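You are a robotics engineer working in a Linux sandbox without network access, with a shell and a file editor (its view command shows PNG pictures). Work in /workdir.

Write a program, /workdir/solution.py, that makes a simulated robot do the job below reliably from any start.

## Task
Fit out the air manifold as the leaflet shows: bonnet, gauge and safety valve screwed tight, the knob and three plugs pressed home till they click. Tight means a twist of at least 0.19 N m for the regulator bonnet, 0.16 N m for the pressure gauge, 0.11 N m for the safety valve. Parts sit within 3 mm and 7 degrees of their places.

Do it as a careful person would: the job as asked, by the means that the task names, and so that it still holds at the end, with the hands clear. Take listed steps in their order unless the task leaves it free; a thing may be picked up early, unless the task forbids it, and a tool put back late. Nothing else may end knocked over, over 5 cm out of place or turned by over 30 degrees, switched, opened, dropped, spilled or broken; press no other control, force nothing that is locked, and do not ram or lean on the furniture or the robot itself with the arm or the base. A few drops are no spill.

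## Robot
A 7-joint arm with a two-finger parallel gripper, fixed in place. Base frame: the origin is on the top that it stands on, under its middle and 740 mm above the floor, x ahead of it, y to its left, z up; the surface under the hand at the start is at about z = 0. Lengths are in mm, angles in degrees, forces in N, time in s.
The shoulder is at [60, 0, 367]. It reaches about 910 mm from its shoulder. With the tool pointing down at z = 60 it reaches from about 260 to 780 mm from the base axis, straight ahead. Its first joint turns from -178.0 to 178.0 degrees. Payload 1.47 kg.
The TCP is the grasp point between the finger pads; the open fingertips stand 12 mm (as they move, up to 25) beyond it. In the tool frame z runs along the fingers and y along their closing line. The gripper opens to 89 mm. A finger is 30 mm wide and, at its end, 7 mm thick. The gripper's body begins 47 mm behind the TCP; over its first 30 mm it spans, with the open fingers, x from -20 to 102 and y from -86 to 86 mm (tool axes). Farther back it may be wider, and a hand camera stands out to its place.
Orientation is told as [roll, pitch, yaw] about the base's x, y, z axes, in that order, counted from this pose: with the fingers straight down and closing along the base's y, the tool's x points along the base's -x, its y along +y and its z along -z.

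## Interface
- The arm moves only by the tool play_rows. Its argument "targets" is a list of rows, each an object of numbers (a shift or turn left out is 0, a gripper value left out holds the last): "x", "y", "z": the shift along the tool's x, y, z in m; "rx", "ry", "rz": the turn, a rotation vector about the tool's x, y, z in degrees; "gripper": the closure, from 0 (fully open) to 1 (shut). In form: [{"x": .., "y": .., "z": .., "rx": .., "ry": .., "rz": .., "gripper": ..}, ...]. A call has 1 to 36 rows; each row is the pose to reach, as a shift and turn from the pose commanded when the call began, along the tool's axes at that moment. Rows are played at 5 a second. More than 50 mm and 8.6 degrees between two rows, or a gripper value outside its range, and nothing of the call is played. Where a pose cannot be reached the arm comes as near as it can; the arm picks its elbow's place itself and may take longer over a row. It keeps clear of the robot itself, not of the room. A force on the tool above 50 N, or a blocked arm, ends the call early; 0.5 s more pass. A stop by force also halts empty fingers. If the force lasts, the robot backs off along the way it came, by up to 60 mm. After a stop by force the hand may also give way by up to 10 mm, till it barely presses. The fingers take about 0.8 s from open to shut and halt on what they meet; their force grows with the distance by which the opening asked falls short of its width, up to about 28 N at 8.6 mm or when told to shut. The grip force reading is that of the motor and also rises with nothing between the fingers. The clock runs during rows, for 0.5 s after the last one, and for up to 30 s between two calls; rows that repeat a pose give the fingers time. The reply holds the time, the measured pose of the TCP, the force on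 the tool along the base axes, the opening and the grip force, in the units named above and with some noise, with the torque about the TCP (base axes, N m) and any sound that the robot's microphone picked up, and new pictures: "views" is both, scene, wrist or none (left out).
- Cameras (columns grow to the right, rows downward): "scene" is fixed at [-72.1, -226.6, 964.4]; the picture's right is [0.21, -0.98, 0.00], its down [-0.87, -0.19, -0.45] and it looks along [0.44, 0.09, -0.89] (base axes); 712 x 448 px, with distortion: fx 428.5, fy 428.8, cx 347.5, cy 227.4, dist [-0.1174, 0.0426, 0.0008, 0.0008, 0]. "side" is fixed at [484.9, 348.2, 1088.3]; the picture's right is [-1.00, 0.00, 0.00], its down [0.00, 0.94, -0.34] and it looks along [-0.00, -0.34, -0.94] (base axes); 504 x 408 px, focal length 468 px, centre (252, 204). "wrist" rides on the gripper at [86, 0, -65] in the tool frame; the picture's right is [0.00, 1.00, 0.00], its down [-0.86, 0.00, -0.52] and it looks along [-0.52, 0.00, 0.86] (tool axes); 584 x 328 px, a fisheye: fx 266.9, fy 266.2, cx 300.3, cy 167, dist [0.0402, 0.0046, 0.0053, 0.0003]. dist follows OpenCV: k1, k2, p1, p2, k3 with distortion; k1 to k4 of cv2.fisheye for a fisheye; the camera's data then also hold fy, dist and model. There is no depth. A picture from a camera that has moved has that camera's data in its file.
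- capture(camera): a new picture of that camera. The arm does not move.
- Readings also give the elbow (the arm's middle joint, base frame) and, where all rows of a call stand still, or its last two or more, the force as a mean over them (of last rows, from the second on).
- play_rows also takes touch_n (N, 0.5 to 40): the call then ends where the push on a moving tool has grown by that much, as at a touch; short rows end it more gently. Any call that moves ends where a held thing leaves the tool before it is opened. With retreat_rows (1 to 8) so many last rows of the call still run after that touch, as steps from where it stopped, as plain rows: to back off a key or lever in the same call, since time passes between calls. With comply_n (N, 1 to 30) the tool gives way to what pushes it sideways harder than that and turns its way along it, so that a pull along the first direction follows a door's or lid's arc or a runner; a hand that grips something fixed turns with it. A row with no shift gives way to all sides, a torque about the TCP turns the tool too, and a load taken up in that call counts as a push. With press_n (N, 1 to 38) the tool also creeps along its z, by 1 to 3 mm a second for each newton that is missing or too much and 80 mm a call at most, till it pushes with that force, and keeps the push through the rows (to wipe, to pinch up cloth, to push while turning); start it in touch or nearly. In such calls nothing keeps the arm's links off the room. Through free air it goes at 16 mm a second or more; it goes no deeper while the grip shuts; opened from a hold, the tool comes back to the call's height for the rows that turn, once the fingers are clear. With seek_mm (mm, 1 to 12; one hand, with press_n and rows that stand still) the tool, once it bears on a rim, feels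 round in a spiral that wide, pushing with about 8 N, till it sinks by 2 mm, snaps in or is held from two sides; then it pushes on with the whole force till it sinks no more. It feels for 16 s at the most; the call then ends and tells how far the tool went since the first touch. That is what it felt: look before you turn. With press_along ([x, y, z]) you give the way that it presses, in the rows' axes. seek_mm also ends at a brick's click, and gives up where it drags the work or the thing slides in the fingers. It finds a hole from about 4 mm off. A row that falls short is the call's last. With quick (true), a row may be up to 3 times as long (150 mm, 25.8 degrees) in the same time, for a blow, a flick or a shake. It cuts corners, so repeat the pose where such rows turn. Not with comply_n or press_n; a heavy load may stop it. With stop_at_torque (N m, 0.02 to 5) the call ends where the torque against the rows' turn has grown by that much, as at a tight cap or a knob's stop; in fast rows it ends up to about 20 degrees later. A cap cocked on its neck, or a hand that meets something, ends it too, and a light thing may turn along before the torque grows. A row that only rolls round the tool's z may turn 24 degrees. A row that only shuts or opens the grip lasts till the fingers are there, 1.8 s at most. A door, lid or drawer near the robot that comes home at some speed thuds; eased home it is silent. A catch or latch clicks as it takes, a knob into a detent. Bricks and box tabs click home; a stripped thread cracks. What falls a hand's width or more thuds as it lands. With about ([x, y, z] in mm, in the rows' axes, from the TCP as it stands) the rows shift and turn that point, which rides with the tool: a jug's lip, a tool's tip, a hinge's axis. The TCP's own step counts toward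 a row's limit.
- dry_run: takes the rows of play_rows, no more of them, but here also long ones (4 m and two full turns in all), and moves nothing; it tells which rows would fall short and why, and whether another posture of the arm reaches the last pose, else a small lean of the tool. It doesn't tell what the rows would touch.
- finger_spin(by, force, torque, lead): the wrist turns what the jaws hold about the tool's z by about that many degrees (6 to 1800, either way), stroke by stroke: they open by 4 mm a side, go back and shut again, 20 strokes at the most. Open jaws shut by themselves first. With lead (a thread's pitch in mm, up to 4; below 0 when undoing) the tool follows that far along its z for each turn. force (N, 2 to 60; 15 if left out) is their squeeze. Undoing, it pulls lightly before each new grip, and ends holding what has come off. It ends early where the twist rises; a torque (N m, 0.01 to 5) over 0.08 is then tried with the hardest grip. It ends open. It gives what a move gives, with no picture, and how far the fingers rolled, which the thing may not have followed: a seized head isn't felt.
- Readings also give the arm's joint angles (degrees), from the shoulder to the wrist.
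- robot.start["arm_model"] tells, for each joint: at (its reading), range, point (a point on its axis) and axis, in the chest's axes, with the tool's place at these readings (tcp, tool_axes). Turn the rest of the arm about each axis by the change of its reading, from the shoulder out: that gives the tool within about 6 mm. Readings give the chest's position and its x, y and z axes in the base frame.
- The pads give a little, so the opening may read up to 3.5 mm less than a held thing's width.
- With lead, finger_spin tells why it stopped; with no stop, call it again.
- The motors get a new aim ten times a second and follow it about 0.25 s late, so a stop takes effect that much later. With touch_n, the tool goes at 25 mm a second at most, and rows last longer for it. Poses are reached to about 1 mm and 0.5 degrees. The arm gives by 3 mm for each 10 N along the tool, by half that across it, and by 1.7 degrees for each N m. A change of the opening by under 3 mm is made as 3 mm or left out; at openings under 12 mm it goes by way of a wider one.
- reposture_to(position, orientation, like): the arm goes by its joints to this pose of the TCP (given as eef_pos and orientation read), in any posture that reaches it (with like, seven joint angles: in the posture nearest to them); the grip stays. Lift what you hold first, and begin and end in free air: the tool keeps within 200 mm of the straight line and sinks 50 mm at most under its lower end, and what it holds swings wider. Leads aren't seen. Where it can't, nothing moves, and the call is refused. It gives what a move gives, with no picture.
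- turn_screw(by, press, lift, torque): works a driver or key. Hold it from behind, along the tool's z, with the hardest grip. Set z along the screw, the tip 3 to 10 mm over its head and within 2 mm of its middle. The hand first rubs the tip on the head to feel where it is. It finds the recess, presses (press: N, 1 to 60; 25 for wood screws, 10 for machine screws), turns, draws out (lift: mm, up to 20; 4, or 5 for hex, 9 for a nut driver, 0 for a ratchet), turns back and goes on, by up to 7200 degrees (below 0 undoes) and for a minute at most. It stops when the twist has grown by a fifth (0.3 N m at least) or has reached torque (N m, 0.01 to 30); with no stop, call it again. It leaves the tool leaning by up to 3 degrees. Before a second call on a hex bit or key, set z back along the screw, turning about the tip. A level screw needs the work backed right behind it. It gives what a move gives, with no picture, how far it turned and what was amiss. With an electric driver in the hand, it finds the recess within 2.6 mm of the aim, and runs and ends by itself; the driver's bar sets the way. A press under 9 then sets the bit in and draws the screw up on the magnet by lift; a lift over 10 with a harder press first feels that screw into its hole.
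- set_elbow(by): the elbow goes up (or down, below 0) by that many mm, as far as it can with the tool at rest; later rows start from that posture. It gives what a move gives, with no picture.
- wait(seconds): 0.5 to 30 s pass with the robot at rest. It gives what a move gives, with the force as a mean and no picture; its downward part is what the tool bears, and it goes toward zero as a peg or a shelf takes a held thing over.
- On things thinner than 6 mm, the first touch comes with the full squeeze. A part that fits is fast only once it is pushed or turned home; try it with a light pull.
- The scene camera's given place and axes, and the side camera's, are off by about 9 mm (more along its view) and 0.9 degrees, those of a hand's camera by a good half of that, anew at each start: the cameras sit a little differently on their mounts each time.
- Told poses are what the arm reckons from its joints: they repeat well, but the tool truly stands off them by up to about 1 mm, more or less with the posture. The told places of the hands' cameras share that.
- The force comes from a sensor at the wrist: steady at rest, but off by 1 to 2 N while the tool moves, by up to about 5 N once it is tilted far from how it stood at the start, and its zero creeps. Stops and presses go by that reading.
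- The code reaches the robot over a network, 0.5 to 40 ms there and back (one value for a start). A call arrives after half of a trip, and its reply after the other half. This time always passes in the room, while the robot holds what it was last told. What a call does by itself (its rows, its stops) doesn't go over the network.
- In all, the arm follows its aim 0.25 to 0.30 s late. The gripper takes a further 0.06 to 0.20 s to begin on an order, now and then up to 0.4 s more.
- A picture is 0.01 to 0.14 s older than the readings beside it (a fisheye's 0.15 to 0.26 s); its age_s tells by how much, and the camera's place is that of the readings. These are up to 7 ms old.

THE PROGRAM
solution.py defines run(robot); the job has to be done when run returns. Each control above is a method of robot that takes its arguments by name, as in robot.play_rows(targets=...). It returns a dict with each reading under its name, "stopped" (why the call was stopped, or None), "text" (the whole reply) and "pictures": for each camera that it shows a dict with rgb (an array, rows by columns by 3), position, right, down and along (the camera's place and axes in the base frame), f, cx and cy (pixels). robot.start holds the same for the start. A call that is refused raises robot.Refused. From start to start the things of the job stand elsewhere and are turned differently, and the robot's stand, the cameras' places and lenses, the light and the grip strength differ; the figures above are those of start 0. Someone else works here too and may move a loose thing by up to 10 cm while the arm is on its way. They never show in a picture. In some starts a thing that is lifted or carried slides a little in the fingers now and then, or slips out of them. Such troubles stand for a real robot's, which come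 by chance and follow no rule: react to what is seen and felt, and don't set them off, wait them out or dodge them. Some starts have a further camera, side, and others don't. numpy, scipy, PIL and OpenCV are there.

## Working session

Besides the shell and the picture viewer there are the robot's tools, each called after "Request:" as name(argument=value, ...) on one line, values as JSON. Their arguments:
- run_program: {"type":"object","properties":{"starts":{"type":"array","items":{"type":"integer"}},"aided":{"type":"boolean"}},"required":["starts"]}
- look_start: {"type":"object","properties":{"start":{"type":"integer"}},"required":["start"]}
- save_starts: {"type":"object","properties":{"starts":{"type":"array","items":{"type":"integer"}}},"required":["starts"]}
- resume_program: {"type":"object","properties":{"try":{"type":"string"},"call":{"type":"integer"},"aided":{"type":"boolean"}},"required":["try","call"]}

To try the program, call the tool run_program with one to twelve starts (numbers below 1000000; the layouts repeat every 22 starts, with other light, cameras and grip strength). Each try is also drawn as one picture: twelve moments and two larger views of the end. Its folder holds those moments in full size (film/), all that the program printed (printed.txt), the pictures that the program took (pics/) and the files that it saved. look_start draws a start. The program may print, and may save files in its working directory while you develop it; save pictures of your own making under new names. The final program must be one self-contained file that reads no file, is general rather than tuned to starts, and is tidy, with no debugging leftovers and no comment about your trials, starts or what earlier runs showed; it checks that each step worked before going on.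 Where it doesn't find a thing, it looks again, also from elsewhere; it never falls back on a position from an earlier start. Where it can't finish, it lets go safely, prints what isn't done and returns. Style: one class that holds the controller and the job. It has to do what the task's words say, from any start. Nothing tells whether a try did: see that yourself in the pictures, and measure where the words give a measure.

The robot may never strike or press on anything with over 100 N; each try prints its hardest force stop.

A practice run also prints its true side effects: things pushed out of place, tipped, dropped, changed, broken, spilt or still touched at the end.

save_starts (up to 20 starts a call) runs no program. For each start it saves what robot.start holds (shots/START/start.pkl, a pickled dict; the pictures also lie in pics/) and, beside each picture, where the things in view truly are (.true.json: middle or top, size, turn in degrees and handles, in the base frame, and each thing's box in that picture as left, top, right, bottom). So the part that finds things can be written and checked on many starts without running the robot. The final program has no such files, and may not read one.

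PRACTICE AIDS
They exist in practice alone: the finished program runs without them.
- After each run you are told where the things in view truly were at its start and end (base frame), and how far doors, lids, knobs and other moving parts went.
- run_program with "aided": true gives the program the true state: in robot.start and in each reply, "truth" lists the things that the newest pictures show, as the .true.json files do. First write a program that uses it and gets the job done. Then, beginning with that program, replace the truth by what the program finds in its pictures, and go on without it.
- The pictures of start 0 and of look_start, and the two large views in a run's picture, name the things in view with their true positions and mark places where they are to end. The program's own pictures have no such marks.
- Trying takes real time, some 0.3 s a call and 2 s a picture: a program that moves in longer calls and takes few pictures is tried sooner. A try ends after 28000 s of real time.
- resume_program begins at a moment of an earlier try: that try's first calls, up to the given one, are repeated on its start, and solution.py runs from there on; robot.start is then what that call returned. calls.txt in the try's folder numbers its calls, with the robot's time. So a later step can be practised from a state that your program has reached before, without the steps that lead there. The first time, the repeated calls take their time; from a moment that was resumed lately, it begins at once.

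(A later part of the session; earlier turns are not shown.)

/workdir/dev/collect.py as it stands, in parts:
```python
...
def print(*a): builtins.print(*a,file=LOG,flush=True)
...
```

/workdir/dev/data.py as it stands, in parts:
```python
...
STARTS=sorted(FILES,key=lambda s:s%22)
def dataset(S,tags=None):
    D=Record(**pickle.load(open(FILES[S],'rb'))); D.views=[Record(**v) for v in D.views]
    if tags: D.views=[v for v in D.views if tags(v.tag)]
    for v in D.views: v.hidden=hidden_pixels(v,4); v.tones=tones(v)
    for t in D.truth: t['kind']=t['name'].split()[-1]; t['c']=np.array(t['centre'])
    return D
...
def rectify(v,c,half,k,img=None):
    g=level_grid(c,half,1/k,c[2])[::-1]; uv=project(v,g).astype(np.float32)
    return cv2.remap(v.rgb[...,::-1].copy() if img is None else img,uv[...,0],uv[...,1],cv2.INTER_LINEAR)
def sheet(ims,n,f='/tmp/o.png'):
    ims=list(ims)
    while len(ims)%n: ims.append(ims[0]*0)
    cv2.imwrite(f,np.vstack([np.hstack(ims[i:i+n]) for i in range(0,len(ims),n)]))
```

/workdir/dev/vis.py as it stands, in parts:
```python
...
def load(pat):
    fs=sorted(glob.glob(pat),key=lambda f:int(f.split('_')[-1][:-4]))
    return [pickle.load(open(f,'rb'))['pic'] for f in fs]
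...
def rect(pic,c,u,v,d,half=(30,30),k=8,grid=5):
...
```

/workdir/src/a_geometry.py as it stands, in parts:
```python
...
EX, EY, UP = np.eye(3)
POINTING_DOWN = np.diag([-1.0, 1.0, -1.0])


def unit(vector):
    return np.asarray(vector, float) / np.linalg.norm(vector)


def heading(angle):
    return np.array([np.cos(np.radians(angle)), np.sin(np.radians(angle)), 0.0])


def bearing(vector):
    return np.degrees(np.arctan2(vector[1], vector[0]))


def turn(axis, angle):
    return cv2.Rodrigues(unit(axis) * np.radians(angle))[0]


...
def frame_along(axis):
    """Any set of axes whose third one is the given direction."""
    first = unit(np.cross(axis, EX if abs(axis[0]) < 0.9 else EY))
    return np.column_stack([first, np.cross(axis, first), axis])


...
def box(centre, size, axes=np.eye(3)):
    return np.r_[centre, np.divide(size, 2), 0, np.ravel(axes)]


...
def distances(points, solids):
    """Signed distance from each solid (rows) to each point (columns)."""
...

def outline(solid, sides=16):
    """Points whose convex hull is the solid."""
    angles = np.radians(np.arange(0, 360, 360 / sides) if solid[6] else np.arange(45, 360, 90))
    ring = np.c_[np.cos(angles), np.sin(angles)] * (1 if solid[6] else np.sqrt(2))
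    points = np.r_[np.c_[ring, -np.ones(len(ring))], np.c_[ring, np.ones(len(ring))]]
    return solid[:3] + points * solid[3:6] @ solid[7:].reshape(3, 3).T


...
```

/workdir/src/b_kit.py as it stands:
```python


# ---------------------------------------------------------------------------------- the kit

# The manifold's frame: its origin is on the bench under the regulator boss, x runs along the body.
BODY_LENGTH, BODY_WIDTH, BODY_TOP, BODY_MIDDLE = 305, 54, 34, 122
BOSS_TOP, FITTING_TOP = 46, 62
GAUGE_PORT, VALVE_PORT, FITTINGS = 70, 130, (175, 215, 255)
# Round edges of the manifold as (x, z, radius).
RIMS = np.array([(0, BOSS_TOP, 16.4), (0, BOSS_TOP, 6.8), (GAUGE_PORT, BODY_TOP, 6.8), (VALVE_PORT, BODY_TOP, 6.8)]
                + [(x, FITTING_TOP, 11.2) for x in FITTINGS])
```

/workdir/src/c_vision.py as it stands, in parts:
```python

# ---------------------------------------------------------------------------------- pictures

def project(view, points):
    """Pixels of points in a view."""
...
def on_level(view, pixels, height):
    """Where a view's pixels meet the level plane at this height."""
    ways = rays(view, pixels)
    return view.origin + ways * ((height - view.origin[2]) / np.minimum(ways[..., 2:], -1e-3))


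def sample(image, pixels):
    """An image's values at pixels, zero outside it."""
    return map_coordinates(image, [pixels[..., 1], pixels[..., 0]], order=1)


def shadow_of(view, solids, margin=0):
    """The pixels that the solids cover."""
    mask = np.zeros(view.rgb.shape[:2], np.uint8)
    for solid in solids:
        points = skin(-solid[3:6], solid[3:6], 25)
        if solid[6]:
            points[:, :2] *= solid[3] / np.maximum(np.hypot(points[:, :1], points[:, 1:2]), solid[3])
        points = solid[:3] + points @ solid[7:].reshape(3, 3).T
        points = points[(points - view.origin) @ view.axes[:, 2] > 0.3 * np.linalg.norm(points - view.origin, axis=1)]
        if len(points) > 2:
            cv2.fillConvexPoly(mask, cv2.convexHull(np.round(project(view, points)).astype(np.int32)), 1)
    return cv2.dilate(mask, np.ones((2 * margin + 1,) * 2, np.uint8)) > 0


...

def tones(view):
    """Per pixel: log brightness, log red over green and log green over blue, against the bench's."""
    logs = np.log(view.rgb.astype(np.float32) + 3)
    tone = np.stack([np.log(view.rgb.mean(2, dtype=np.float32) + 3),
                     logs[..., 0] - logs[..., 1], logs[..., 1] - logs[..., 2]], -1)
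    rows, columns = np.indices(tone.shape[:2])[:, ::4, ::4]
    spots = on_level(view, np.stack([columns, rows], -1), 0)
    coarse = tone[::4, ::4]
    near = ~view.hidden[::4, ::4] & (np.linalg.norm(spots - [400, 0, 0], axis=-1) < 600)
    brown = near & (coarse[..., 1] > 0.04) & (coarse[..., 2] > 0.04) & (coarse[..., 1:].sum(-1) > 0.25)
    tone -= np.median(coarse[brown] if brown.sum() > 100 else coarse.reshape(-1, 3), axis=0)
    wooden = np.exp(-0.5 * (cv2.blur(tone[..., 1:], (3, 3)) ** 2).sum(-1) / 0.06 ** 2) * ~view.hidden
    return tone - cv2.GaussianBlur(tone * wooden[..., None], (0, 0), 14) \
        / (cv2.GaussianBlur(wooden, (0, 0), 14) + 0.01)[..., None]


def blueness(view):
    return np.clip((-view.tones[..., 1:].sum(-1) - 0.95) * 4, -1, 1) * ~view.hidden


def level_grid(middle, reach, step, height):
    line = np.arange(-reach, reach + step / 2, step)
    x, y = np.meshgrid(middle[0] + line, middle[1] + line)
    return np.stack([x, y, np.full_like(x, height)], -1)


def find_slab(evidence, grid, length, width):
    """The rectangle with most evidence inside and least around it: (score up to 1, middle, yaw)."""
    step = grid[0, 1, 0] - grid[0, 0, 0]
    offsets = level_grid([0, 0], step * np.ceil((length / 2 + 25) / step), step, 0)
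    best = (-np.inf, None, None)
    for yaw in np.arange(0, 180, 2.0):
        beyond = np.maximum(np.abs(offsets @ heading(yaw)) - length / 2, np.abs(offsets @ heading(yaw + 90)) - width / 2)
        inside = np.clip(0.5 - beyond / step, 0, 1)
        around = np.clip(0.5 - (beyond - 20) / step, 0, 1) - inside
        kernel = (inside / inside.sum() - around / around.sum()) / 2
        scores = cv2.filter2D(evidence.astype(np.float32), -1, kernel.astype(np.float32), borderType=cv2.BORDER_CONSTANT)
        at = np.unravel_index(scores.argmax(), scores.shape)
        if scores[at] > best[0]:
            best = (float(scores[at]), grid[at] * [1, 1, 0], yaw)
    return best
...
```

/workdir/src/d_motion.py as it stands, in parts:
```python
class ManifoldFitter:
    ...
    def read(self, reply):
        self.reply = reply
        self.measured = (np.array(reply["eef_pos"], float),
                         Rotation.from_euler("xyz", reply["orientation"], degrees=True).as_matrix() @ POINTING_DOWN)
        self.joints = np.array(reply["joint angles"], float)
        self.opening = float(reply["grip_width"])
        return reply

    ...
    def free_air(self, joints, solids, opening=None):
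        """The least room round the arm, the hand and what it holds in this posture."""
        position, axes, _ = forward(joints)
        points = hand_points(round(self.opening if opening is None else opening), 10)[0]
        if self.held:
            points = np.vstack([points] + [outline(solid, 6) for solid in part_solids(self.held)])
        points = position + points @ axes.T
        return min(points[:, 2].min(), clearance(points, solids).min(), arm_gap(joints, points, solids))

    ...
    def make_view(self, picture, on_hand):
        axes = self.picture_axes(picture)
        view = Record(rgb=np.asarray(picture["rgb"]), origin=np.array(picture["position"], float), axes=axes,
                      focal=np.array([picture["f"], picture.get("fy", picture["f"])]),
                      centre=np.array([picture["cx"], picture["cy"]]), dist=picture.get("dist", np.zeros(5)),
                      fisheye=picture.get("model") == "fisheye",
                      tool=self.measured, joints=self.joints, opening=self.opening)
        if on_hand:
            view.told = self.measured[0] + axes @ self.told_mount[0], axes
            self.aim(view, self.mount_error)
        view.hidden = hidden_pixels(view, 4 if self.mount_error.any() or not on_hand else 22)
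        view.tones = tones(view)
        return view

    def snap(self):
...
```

View /tmp/o.png

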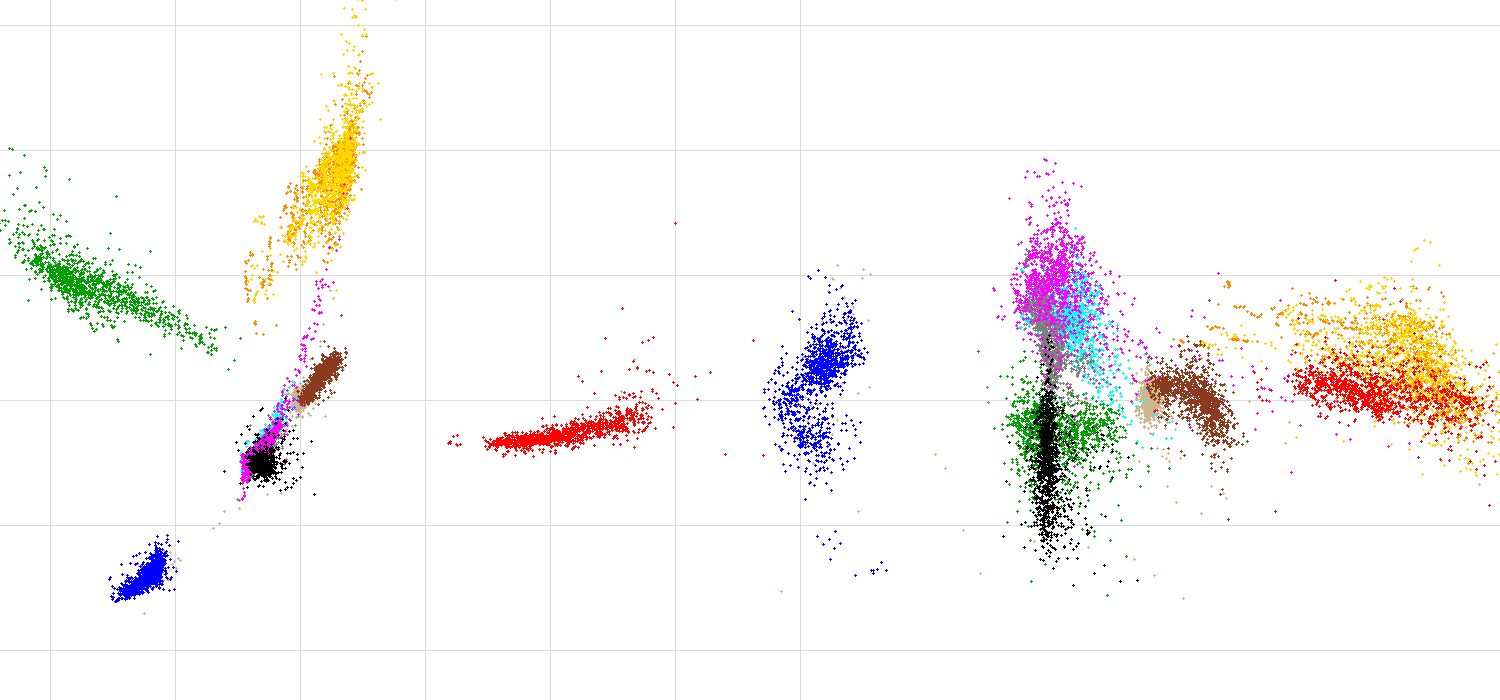

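```bash
cd /workdir; python - <<'E'
import sys; sys.path.insert(0,'dev')
from data import *
D=dataset(36); v=D.views[28]; ims=[rectify(v,np.array([484,409,17.]),40,4)]
for i in (9,14,27): ims.append(rectify(D.views[i],np.array([484,409,17.]),40,4))
import vis
d=np.load('/tmp/d0.npy')[:6]
P=vis.load('runs/007_start0/gauge_*.pkl'); 
p=vis.load('runs/013_start0/safety_*.pkl')[2]; d=np.array([-5.95,3.32,-0.12,-0.29,-0.06,0.3])
ims+= [vis.rect(p,[395,-110,55],[-1,0,0],[0,0,1],d,(40,40),4,5),vis.rect(p,[525,-110,70],[-.35,-.93,0],[0,0,1],d,(40,40),4,5)]
p=vis.load('runs/012_start0/blanking_*.pkl')[4]; ims.append(vis.rect(p,[310,-110,70],[-1,0,0],[0,0,1],d,(40,40),4,5))
D=dataset(27); t=[t for t in D.truth if t['kind']=='seat'][0]; v=[v for v in D.views if v.tag=='spring seat'][0]; ims.append(rectify(v,t['c'],20,8))
sheet([im[:320,:320] for im in ims],4)
E
```

```text
(no output)
```

View /tmp/o.png

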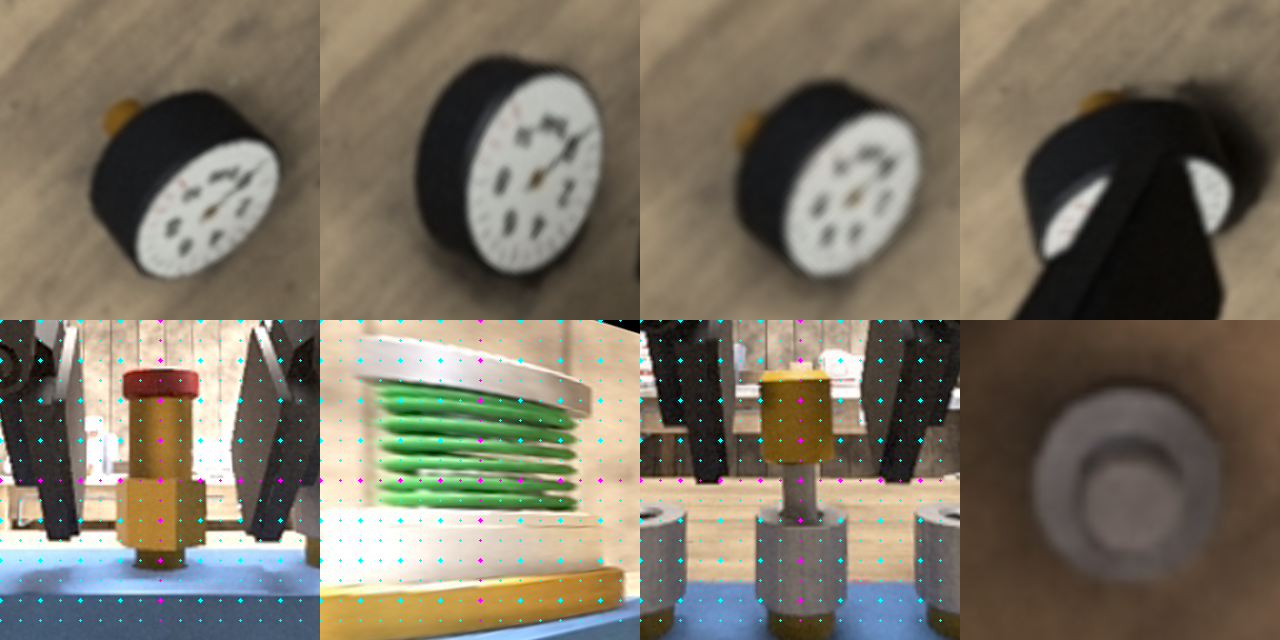

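```bash
cd /workdir; cat >> src/b_kit.py <<'E'

# Each part as round sections (from, to, radius, paint) along its axis, from its foot as it is fitted.
SECTIONS = {
    "poppet": [(0, 36, 6, "yellow")],
    "piston": [(0, 16, 14, "light"), (16, 26, 6, "light")],
    "spring": [(0, 28, 10, "green")],
    "seat": [(0, 9, 6.3, "grey"), (9, 18, 12, "grey")],
    "bonnet": [(0, 31, 22, "dark"), (31, 72, 18, "dark"), (72, 84, 5.7, "yellow")],
    "knob": [(0, 20, 19.5, "red")],
    "gauge": [(0, 10, 6, "yellow"), (10, 21, 8, "yellow"), (21, 40.5, 22, "dark"), (40.5, 41, 20.5, "light")],
    "valve": [(0, 10, 6, "yellow"), (10, 26.5, 11.5, "yellow"), (26.5, 46, 8, "yellow"), (46, 52, 9.5, "red")],
    "plug": [(0, 16, 4, "grey"), (16, 39, 9, "yellow")],
}
# How the parts can come to rest: the rise of the axis above the level.
RESTS = {"poppet": (90, 0), "piston": (90, 0), "spring": (90, 0), "seat": (90, -90, 0), "bonnet": (-5, 90),
         "knob": (90, 0), "gauge": (90, 37, 0, -90), "valve": (-4,), "plug": (0, -90)}
KINDS_OF_PAINT = {"yellow": ("poppet", "plug", "valve"), "green": ("spring",), "red": ("knob",),
                  "grey": ("seat", "piston", "gauge", "bonnet")}
BLOCK_SIZES = ((230, 50, 24), (200, 50, 18))
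LEAFLET_WIDTH, LEAFLET_DEPTH, LEAFLET_HEIGHT = 420, 193, 266
# Where the kit is laid out, in the manifold's frame: x from, x to and y to either side.
KIT_AREA = (-420, 590, 320)


def length_of(kind):
    return SECTIONS[kind][-1][1]


def part_at(kind, middle, axis):
    return Record(kind=kind, middle=np.array(middle, float), axis=np.array(axis, float))


def along(part, height):
    """The point on a part's axis so far from its foot."""
    return part.middle + part.axis * (height - length_of(part.kind) / 2)


def standing(kind, foot):
    return part_at(kind, foot + UP * length_of(kind) / 2, UP)


def resting(kind, spot, yaw, rise):
    """The part at rest on the bench with its middle over a spot."""
    axis = heading(yaw) * np.cos(np.radians(rise)) + UP * np.sin(np.radians(rise))
    low = min((end - length_of(kind) / 2) * axis[2] - radius * np.cos(np.radians(rise))
              for *ends, radius, _ in SECTIONS[kind] for end in ends)
    return part_at(kind, [spot[0], spot[1], -low], axis)


def part_solids(part):
    axes = frame_along(part.axis).ravel()
    return [np.r_[along(part, (a + b) / 2), radius, radius, (b - a) / 2, 1, axes] for a, b, radius, _ in SECTIONS[part.kind]]


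def part_shapes(part):
    """The part's sections as (outline, paint)."""
    ring = RING @ frame_along(part.axis)[:, :2].T
    return [(np.vstack([along(part, a) + radius * ring, along(part, b) + radius * ring]), paint)
            for a, b, radius, paint in SECTIONS[part.kind]]


def block_solid(size, x, y, yaw):
    return box([x, y, size[2] / 2], size, turn(UP, yaw))


def leaflet_face(x, y, yaw):
    """The printed face, given the middle of its lower edge and the way in which it leans back."""
    slope = LEAFLET_DEPTH * heading(yaw) + LEAFLET_HEIGHT * UP
    axes = np.column_stack([heading(yaw - 90), unit(slope), np.cross(heading(yaw - 90), unit(slope))])
    return box([x, y, 0] + slope / 2, [LEAFLET_WIDTH, np.linalg.norm(slope), 2], axes)
E
python - <<'E'
s=open('src/a_geometry.py').read()
s=s.replace("""POINTING_DOWN = np.diag([-1.0, 1.0, -1.0])
""","""POINTING_DOWN = np.diag([-1.0, 1.0, -1.0])
RING = np.array([[np.cos(angle), np.sin(angle)] for angle in np.arange(20) * np.pi / 10])
""")
s=s.replace("""    first = unit(np.cross(axis, EX if abs(axis[0]) < 0.9 else EY))
    return np.column_stack([first, np.cross(axis, first), axis])""","""    x, y, z = axis
    first = unit([0, z, -y] if abs(x) < 0.9 else [-z, 0, x])
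    return np.column_stack([first, np.array([[0, -z, y], [z, 0, -x], [-y, x, 0]]) @ first, axis])""")
open('src/a_geometry.py','w').write(s)
s=open('src/c_vision.py').read()
a=s.index('def tones(view):'); b=s.index('def level_grid')
s=s[:a]+'''def tones(view):
    """Per pixel: log brightness, log red over green and log green over blue, against the bench's."""
    rgb = cv2.GaussianBlur(view.rgb.astype(np.float32), (0, 0), 0.6) + 3
    tone = np.log(np.stack([rgb.mean(2), rgb[..., 0] / rgb[..., 1], rgb[..., 1] / rgb[..., 2]], -1))
    rows, columns = np.indices(tone.shape[:2])[:, ::4, ::4]
    spots = on_level(view, np.stack([columns, rows], -1), 0)
    coarse = tone[::4, ::4]
    near = ~view.hidden[::4, ::4] & (np.linalg.norm(spots - [400, 0, 0], axis=-1) < 600)
    brown = near & (coarse[..., 1] > 0.04) & (coarse[..., 2] > 0.04) & (coarse[..., 1:].sum(-1) > 0.25)
    tone -= np.median(coarse[brown] if brown.sum() > 100 else coarse.reshape(-1, 3), axis=0)
    for blur, tolerance in ((45, 0.06), (14, 0.04)):
        wooden = np.exp(-0.5 * (cv2.blur(tone[..., 1:], (3, 3)) ** 2).sum(-1) / tolerance ** 2) * ~view.hidden
        tone -= cv2.GaussianBlur(tone * wooden[..., None], (0, 0), blur) \\
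            / (cv2.GaussianBlur(wooden, (0, 0), blur) + 0.02)[..., None]
    return tone


def paints(view):
    """For each paint, how much each pixel speaks for it (up to 1) or against it (down to -1)."""
    bright, red, yellow = np.moveaxis(view.tones, -1, 0)
    warm = red + yellow
    grey = np.minimum.reduce([(-warm - 0.16) / 0.1, (warm + 0.8) / 0.1, (0.3 - np.abs(red - yellow - 0.08)) / 0.1])
    maps = {"yellow": np.minimum((yellow - 0.36) / 0.2, (0.45 - np.abs(red - 0.1)) / 0.1),
            "red": (red - 0.45) / 0.25, "green": np.minimum((-red - 0.25) / 0.15, (yellow - red - 0.4) / 0.2),
            "blue": (-warm - 0.85) / 0.25, "grey": grey,
            "light": np.minimum(grey, (bright + 0.2) / 0.2), "dark": np.minimum(grey, (0.3 - bright) / 0.3),
            "brown": np.minimum.reduce([(warm - 0.11) / 0.07, (0.55 - warm) / 0.1, (0.2 - np.abs(red - yellow)) / 0.05])}
    return {paint: values.clip(-1, 1) * ~view.hidden for paint, values in maps.items()}


def draw(view, shapes, corner, size, zoom):
    """Which of the shapes, counted from 1, each pixel of an enlarged window shows."""
    canvas = np.zeros(size, np.uint8)
    for index in np.argsort([-np.linalg.norm(points.mean(0) - view.origin) for points, _ in shapes]):
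        pixels = (project(view, shapes[index][0]) - corner + 0.5) * zoom - 0.5
        cv2.fillConvexPoly(canvas, cv2.convexHull(np.round(pixels * 16).astype(np.int32)), int(index) + 1, shift=4)
    return canvas


def scorer(views, middle, reach, zoom=3):
    """A function that tells how many square mm of these views shapes near a point explain."""
    windows = []
    for view in views:
        scale = view.focal[0] / np.linalg.norm(middle - view.origin)
        centre, half = project(view, middle), int(1.25 * reach * scale) + 3
        corner, side = np.round(centre) - half, int(2 * half * zoom)
        warp = np.c_[np.eye(2) / zoom, corner + 0.5 / zoom - 0.5]
        maps = {paint: cv2.warpAffine(values, warp, (side, side), flags=cv2.INTER_LINEAR | cv2.WARP_INVERSE_MAP)
                for paint, values in view.paints.items()}
        windows.append((view, corner, (side, side), maps, 1 / (scale * zoom) ** 2 / len(views)))

    def score(shapes, share=False):
        total = area = 0.0
        for view, corner, size, maps, weight in windows:
            canvas = draw(view, shapes, corner, size, zoom)
            for index, (_, paint) in enumerate(shapes):
                total += weight * maps[paint][canvas == index + 1].sum()
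            area += weight * np.count_nonzero(canvas)
        return total / max(area, 1e-9) if share else total

    return score


def climb(score, start, steps):
    """The nearby values with the best score, and that score."""
    simplex = np.vstack([start, start + np.diag(steps)])
    result = minimize(lambda values: -score(values), start, method="Nelder-Mead",
                      options={"initial_simplex": simplex, "xatol": 0.1, "fatol": 0.5, "maxfev": 60 * len(start)})
    return result.x, -result.fun


def fit_resting(kinds, views, spot):
    """The kind and resting pose that best explain a patch which the last view shows at spot."""
    reach = max(map(length_of, kinds)) * 0.75 + 15
    rough, fine = scorer(views[-1:], spot, reach, 1.5), scorer(views, spot, reach)
    pixel, trials = project(views[-1], spot), []
    for kind in kinds:
        for rise in RESTS[kind]:
            guesses = []
            for yaw in range(0, 360, 20) if abs(rise) < 90 else [0]:
                part = resting(kind, spot, yaw, rise)
                bulk = np.average([solid[:3] for solid in part_solids(part)], 0,
                                  [(b - a) * radius ** 2 for a, b, radius, _ in SECTIONS[kind]])
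                place = on_level(views[-1], pixel, bulk[2]) + part.middle - bulk
                guesses.append((rough(part_shapes(resting(kind, place, yaw, rise))), kind, rise, *place[:2], yaw))
            trials += sorted(guesses)[-2:]
    best = None
    for _, kind, rise, *start in sorted(trials)[-4:]:
        free = 2 if abs(rise) == 90 else 3
        values, score = climb(lambda v: fine(part_shapes(resting(kind, v, v[-1], rise))), start[:free], [2, 2, 8][:free])
        if best is None or score * (1.02 if rise == RESTS[kind][0] else 1) > best.score:
            best = resting(kind, values, values[-1], rise)
            best.score = score * (1.02 if rise == RESTS[kind][0] else 1)
            best.match = fine(part_shapes(best), True)
    return best


def fit_freely(part, views):
    """The part's pose without the assumption that it rests on the bench, if that fits clearly better."""
    score = scorer(views, part.middle, length_of(part.kind) * 0.75 + 15)
    best, to_beat = part, score(part_shapes(part)) * 1.06 + 10
    sight = unit(views[-1].origin - part.middle)
    for axis, lift in [(part.axis, 0), (part.axis, 15), (UP, 15)]:
        frame = frame_along(axis)

        def posed(values):
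            return part_at(part.kind, values[:3], unit(frame @ [values[3] / 50, values[4] / 50, 1]))

        values, total = climb(lambda v: score(part_shapes(posed(v))), np.r_[part.middle + sight * lift, 0, 0], [2, 2, 5, 10, 10])
        found = posed(values)
        if total > to_beat and (found.middle[2] - part.middle[2] > 3 or found.axis @ part.axis < 0.98):
            best, to_beat = found, total
            best.score, best.match = total, score(part_shapes(found), True)
    return best


def patches(view, paint, smallest):
    """Where on the bench the view shows patches of a paint of at least so many square mm."""
    mask = cv2.morphologyEx((view.paints[paint] > 0).astype(np.uint8), cv2.MORPH_OPEN, np.ones((3, 3), np.uint8))
    if paint == "green":
        mask = cv2.morphologyEx((view.paints[paint] > 0).astype(np.uint8), cv2.MORPH_CLOSE, np.ones((5, 5), np.uint8))
    _, _, stats, centres = cv2.connectedComponentsWithStats(mask)
    spots = on_level(view, centres[1:], 15)
    areas = stats[1:, cv2.CC_STAT_AREA] * (np.linalg.norm(spots - view.origin, axis=1) / view.focal[0]) ** 2
    return list(spots[(areas > smallest) & (areas < 9000)])


'''+s[b:]
open('src/c_vision.py','w').write(s)
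s=open('src/d_motion.py').read()
s=s.replace("blueness(view)","view.paints[\"blue\"]").replace("""        view.tones = tones(view)
""","""        view.tones = tones(view)
        view.paints = paints(view)
""")
open('src/d_motion.py','w').write(s)
s=open('dev/data.py').read()
s=s.replace("v.tones=tones(v)","v.tones=tones(v); v.paints=paints(v)")
s+='''
PC=dict(yellow=(0,220,255),red=(0,0,255),green=(0,200,0),blue=(255,0,0),light=(255,255,255),dark=(255,0,255),brown=(0,90,160))
def paintpic(v):
    im=np.zeros(v.rgb.shape,np.float32)
    for k,c in PC.items(): im+=np.clip(v.paints[k],0,1)[...,None]*c
    im[v.hidden]=60
    return im.clip(0,255).astype(np.uint8)
'''
open('dev/data.py','w').write(s)
E
python - <<'E'
import sys; sys.path.insert(0,'dev')
from data import *
ims=[]
for S,i in ((12,1),(12,12),(28,14),(28,24),(38,13),(39,16),(42,20),(31,2),(30,12),(26,22),(35,15),(24,11)):
    v=dataset(S).views[i]; ims+=[cv2.resize(x,None,fx=.66,fy=.66,interpolation=cv2.INTER_AREA) for x in (v.rgb[...,::-1],paintpic(v))]
sheet(ims,4)
E
```

```text
(no output)
```

View /tmp/o.png

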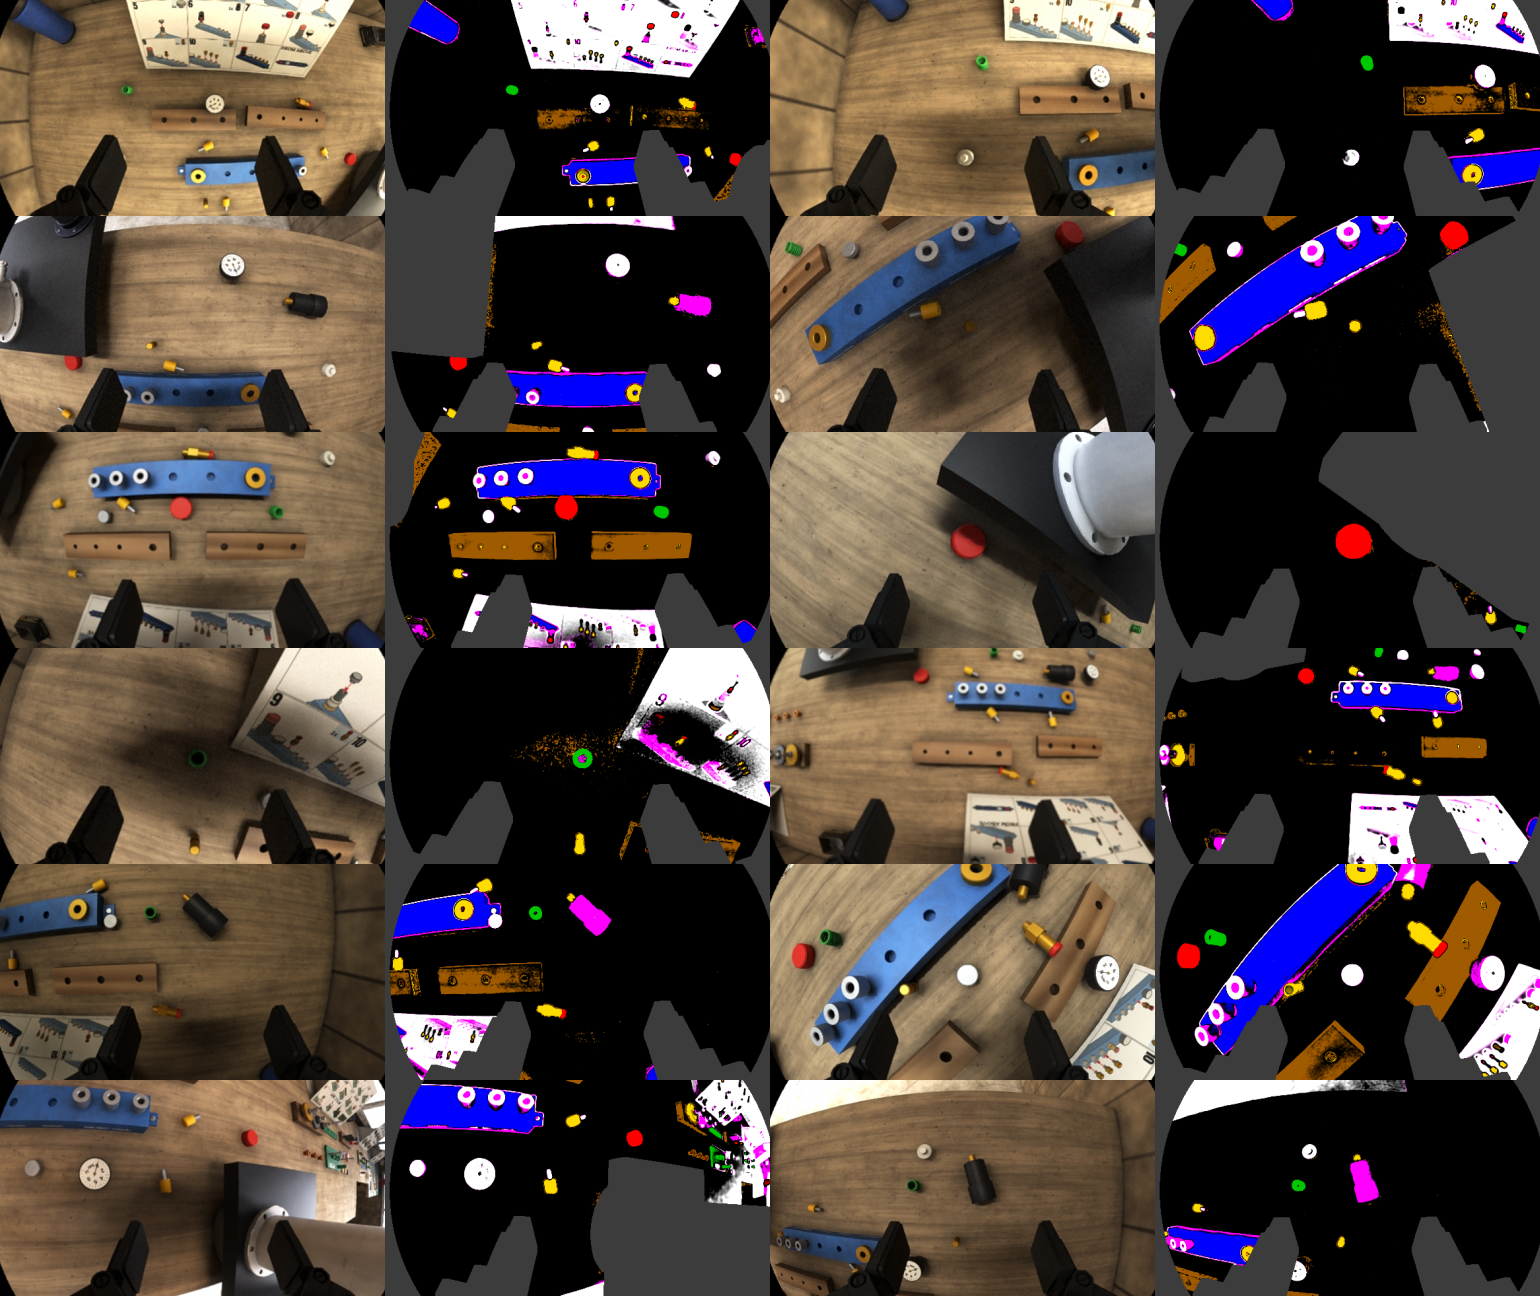

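```bash
cd /workdir; python - <<'E'
s=open('src/a_geometry.py').read()
a=s.index('def outline(');b=s.index('# ------',a)
s=s[:a]+'''def outlines(solid, longest=70):
    """The solid cut into short pieces, each given by points whose convex hull it is."""
    counts = np.ceil(2 * solid[3:6] / longest).astype(int)
    section = RING if solid[6] else np.array([[-1, -1], [-1, 1], [1, 1], [1, -1]])
    if solid[6]:
        counts[:2] = 1
    piece = np.vstack([np.c_[section, np.full(len(section), end)] for end in (-1, 1)])
    cells = 2 * np.indices(counts).reshape(3, -1).T + 1 - counts
    return solid[:3] + (cells[:, None] + piece) * solid[3:6] / counts @ solid[7:].reshape(3, 3).T


'''+s[b:]
open('src/a_geometry.py','w').write(s)

s=open('src/c_vision.py').read()
a=s.index('    for solid in solids:\n        points = skin');b=s.index('    return cv2.dilate(mask')
s=s[:a]+'''    for solid in solids:
        pieces = outlines(solid)
        offsets = pieces - view.origin
        ahead = offsets @ view.axes[:, 2] > 0.1 * np.linalg.norm(offsets, axis=-1)
        for pixels, shown in zip(np.round(project(view, pieces)).astype(np.int32), ahead):
            if shown.sum() > 2:
                cv2.fillConvexPoly(mask, cv2.convexHull(pixels[shown]), 1)
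'''+s[b:]
s=s.replace("""    for blur, tolerance in ((45, 0.06), (14, 0.04)):
        wooden = np.exp(-0.5 * (cv2.blur(tone[..., 1:], (3, 3)) ** 2).sum(-1) / tolerance ** 2) * ~view.hidden
        tone -= cv2.GaussianBlur(tone * wooden[..., None], (0, 0), blur) \\
            / (cv2.GaussianBlur(wooden, (0, 0), blur) + 0.02)[..., None]
    return tone""","""    wooden = np.exp(-0.5 * (cv2.blur(tone[..., 1:], (3, 3)) ** 2).sum(-1) / 0.05 ** 2) * ~view.hidden
    for channel, blur in enumerate((14, 50, 50)):
        tone[..., channel] -= cv2.GaussianBlur(tone[..., channel] * wooden, (0, 0), blur) \\
            / (cv2.GaussianBlur(wooden, (0, 0), blur) + 0.02)
    return tone""")
s=s.replace('''def patches(''','''def fit_leaflet(views, places):
    """The leaflet's (x, y, yaw) that best covers white and is bordered by the bench, and that score."""
    across, up = np.meshgrid(np.linspace(-1, 1, 41), np.linspace(-1, 1, 21))
    edge = np.linspace(-1, 1, 30)
    inside = np.c_[across.ravel(), up.ravel(), np.zeros(across.size)]
    border = np.r_[np.c_[edge, -np.ones(30)], np.c_[np.ones(30), edge], np.c_[-np.ones(30), edge]]
    outward = np.repeat([[0, -1], [1, 0], [-1, 0]], 30, 0)
    whites = [cv2.blur(view.paints["light"], (3, 3)) for view in views]

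    def score(place):
        face = leaflet_face(*place)
        bands = [np.c_[border * face[3:5] + outward * offset, np.zeros(90)] for offset in (-25, -12, -4, 4, 12, 25)]
        points = face[:3] + np.vstack([inside * face[3:6]] + bands) @ face[7:].reshape(3, 3).T
        white = np.mean([sample(image, project(view, points)) for view, image in zip(views, whites)], 0)
        steps = white[len(inside):].reshape(2, 3, 3, 30).mean((1, 3))
        return 1000 * (white[:len(inside)].mean() + 2 * (steps[0] - steps[1]).sum())

    return max((climb(score, np.array(place), [15, 15, 4]) for place in sorted(places, key=score)[-3:]),
               key=lambda result: result[1])


def fit_blocks(views, middle):
    """The wooden blocks that these views show round a point."""
    grid, blocks = level_grid(middle, 510, 5.0, 16), []
    pixels = [project(view, grid) for view in views]
    weights = [sample((~view.hidden).astype(np.float32), at) / np.linalg.norm(grid - view.origin, axis=-1) ** 4
               for view, at in zip(views, pixels)]
    evidence = sum(weight * sample(view.paints["brown"], at) for view, at, weight in zip(views, pixels, weights)) \\
        / (sum(weights) + 1e-12)
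    for _ in BLOCK_SIZES:
        match, place, yaw = find_slab(evidence, grid, *np.mean(BLOCK_SIZES, 0)[:2])
        if match < 0.25:
            break
        score = scorer(sorted(views, key=lambda view: np.linalg.norm(view.origin - place))[:5], place, 150, 1.5)
        fits = [(*climb(lambda v: score([(piece, "brown") for piece in outlines(block_solid(size, *v))]),
                        np.r_[place[:2], yaw], [4, 4, 2]), size) for size in BLOCK_SIZES]
        values, _, size = max(fits, key=lambda fit: fit[1])
        blocks.append(block_solid(size, *values))
        evidence[distances(grid.reshape(-1, 3), blocks[-1:]).reshape(evidence.shape) < 8] = -1
    return blocks


def patches(''')
open('src/c_vision.py','w').write(s)
s=open('src/d_motion.py').read()
s=s.replace("[outline(solid, 6) for solid in part_solids(self.held)]","[shape[::2] for shape, _ in part_shapes(self.held)]")
open('src/d_motion.py','w').write(s)
E
cat > /tmp/a.py <<'E'
import sys; sys.path.insert(0,'dev')
from data import *
for S in STARTS:
    D=dataset(S,lambda t:t in('find','high','survey')); t0=time.time()
    V=[v for v in D.views if v.tag in('find','high')]
    places=[(*at(D,x,side*y,0)[:2],D.yaw+side*90+a) for side in(1,-1) for x in range(-100,401,50) for y in (200,240,280) for a in(-10,0,10)]
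    (x,y,yaw),sc=fit_leaflet(V,places); t1=time.time()
    other=fit_leaflet(V,places[len(places)//2:])[1]
    L=[t for t in D.truth if t['kind']=='leaflet'][0]; c=leaflet_face(x,y,yaw)[:3]
    out=f"{S%22} leaf {(c-L['c'])[:2].round()} {(yaw-90-L['yaw']+180)%360-180:.1f} sc {sc:.0f}/{other:.0f} |"
    for b in fit_blocks([v for v in D.views if v.tag in('survey','find')],at(D,122,0,0)):
        t=min([t for t in D.truth if t['kind']=='block'],key=lambda t:np.linalg.norm(t['c']-b[:3]))
        out+=f" {(b[:3]-t['c']).round(1)} {(bearing(b[7:].reshape(3,3)[:,0])-t['yaw']+90)%180-90:.1f}"
    print(out,round(t1-t0,1),round(time.time()-t1,1))
E
python /tmp/a.py
```

```text
0 leaf [-2.  0.] -0.4 sc 4374/984 | [ 0.5 -0.1  0. ] 0.0 [ 0.6 -0.2  0. ] -0.1 0.3 1.3
1 leaf [-2. -2.] -0.4 sc 4661/846 | [1. 1. 0.] 0.1 [ 0.2 -0.   0. ] -0.0 0.3 1.3
2 leaf [-3. -1.] -0.4 sc 3643/1233 | [ 0.7 -0.7  0. ] 0.1 [-0.4 -0.7  0. ] -0.2 0.3 1.4
3 leaf [-1. -0.] -0.4 sc 4395/1351 | [ 0.5 -0.8  0. ] 0.1 [-0. -1.  0.] -0.1 0.3 1.4
4 leaf [ 0. -0.] 0.8 sc 3319/1311 | [0.4 0.3 0. ] -0.1 [ 0.9 -1.4  0. ] 0.5 0.2 1.6
5 leaf [1. 1.] 0.3 sc 3158/1308 | [1.4 0.4 0. ] 0.5 [1.4 0.1 0. ] -0.5 0.3 1.3
6 leaf [-4. -8.] -0.5 sc 3581/1143 | [-1.9 -0.2  0. ] -0.1 [-0.5 13.8 -3. ] -0.1 0.3 1.2
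7 leaf [ 2. -5.] -0.2 sc 3784/1328 | [ 2.1 -0.8  0. ] -0.3 [ 1.6 16.5 -3. ] -0.2 0.3 1.6
8 leaf [5. 4.] -0.5 sc 3873/1514 | [1.6 0.6 0. ] 0.0 [ 1.  -0.2  0. ] -0.1 0.3 1.3
9 leaf [-1.  0.] 0.6 sc 3393/1282 | [-0.   1.6  0. ] -0.1 [0.8 0.1 0. ] 0.7 0.3 1.6
10 leaf [-0.  0.] -0.1 sc 4605/731 | [1.5 0.  0. ] -0.2 [ 0.3 -0.4  0. ] -0.2 0.3 1.6
11 leaf [-3. -0.] -0.1 sc 3435/1516 | [-62.4   0.    3. ] -0.1 [-0.7 -0.8  0. ] -0.2 0.4 1.7
12 leaf [ 1. -2.] 0.2 sc 4467/1206 | [ 0.7 -1.7  0. ] 0.4 [ 2.7 -0.5  0. ] 0.5 0.4 1.4
13 leaf [ 1. -0.] 0.2 sc 3323/1458 | [ 3.2 -2.5  0. ] -0.2 [17.7 -1.9 -3. ] 0.0 0.4 1.6
14 leaf [-1. -2.] -0.1 sc 3516/1197 | [ 0.5 -0.3  0. ] -0.3 [-0.6 -1.2  0. ] -0.1 0.3 1.3
15 leaf [1. 3.] 0.6 sc 3951/1037 | [-0.3 -0.2  0. ] 0.0 [-0.7 -0.7  0. ] 0.0 0.3 1.4
16 leaf [2. 1.] 0.5 sc 3026/1692 | [1.9 0.3 0. ] -0.1 [ 0.9 -0.3  0. ] -0.1 0.4 1.3
17 leaf [-0. -2.] -0.1 sc 3566/1056 | [1.7 0.5 0. ] 0.1 [ 1.8 14.2 -3. ] 0.2 0.3 1.4
18 leaf [-1. -1.] 0.2 sc 3750/515 | [-0.4  0.7  0. ] -0.1 [-0.8 -0.2  0. ] 0.0 0.3 1.4
19 leaf [-0.  0.] 0.8 sc 3415/1336 | [ 0.4 -0.3  0. ] 0.1 [ 0.1 -0.7  0. ] 0.4 0.3 1.5
20 leaf [-1. -1.] 0.4 sc 3465/1055 | [ 0.5 -0.8  0. ] -0.1 [ 0.8 -1.9  0. ] 0.4 0.3 1.3
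21 leaf [-0. -0.] 0.1 sc 3691/509 | [1.2 0.1 0. ] -0.1 [ 0.5 -0.5  0. ] 0.0 0.3 1.3
```

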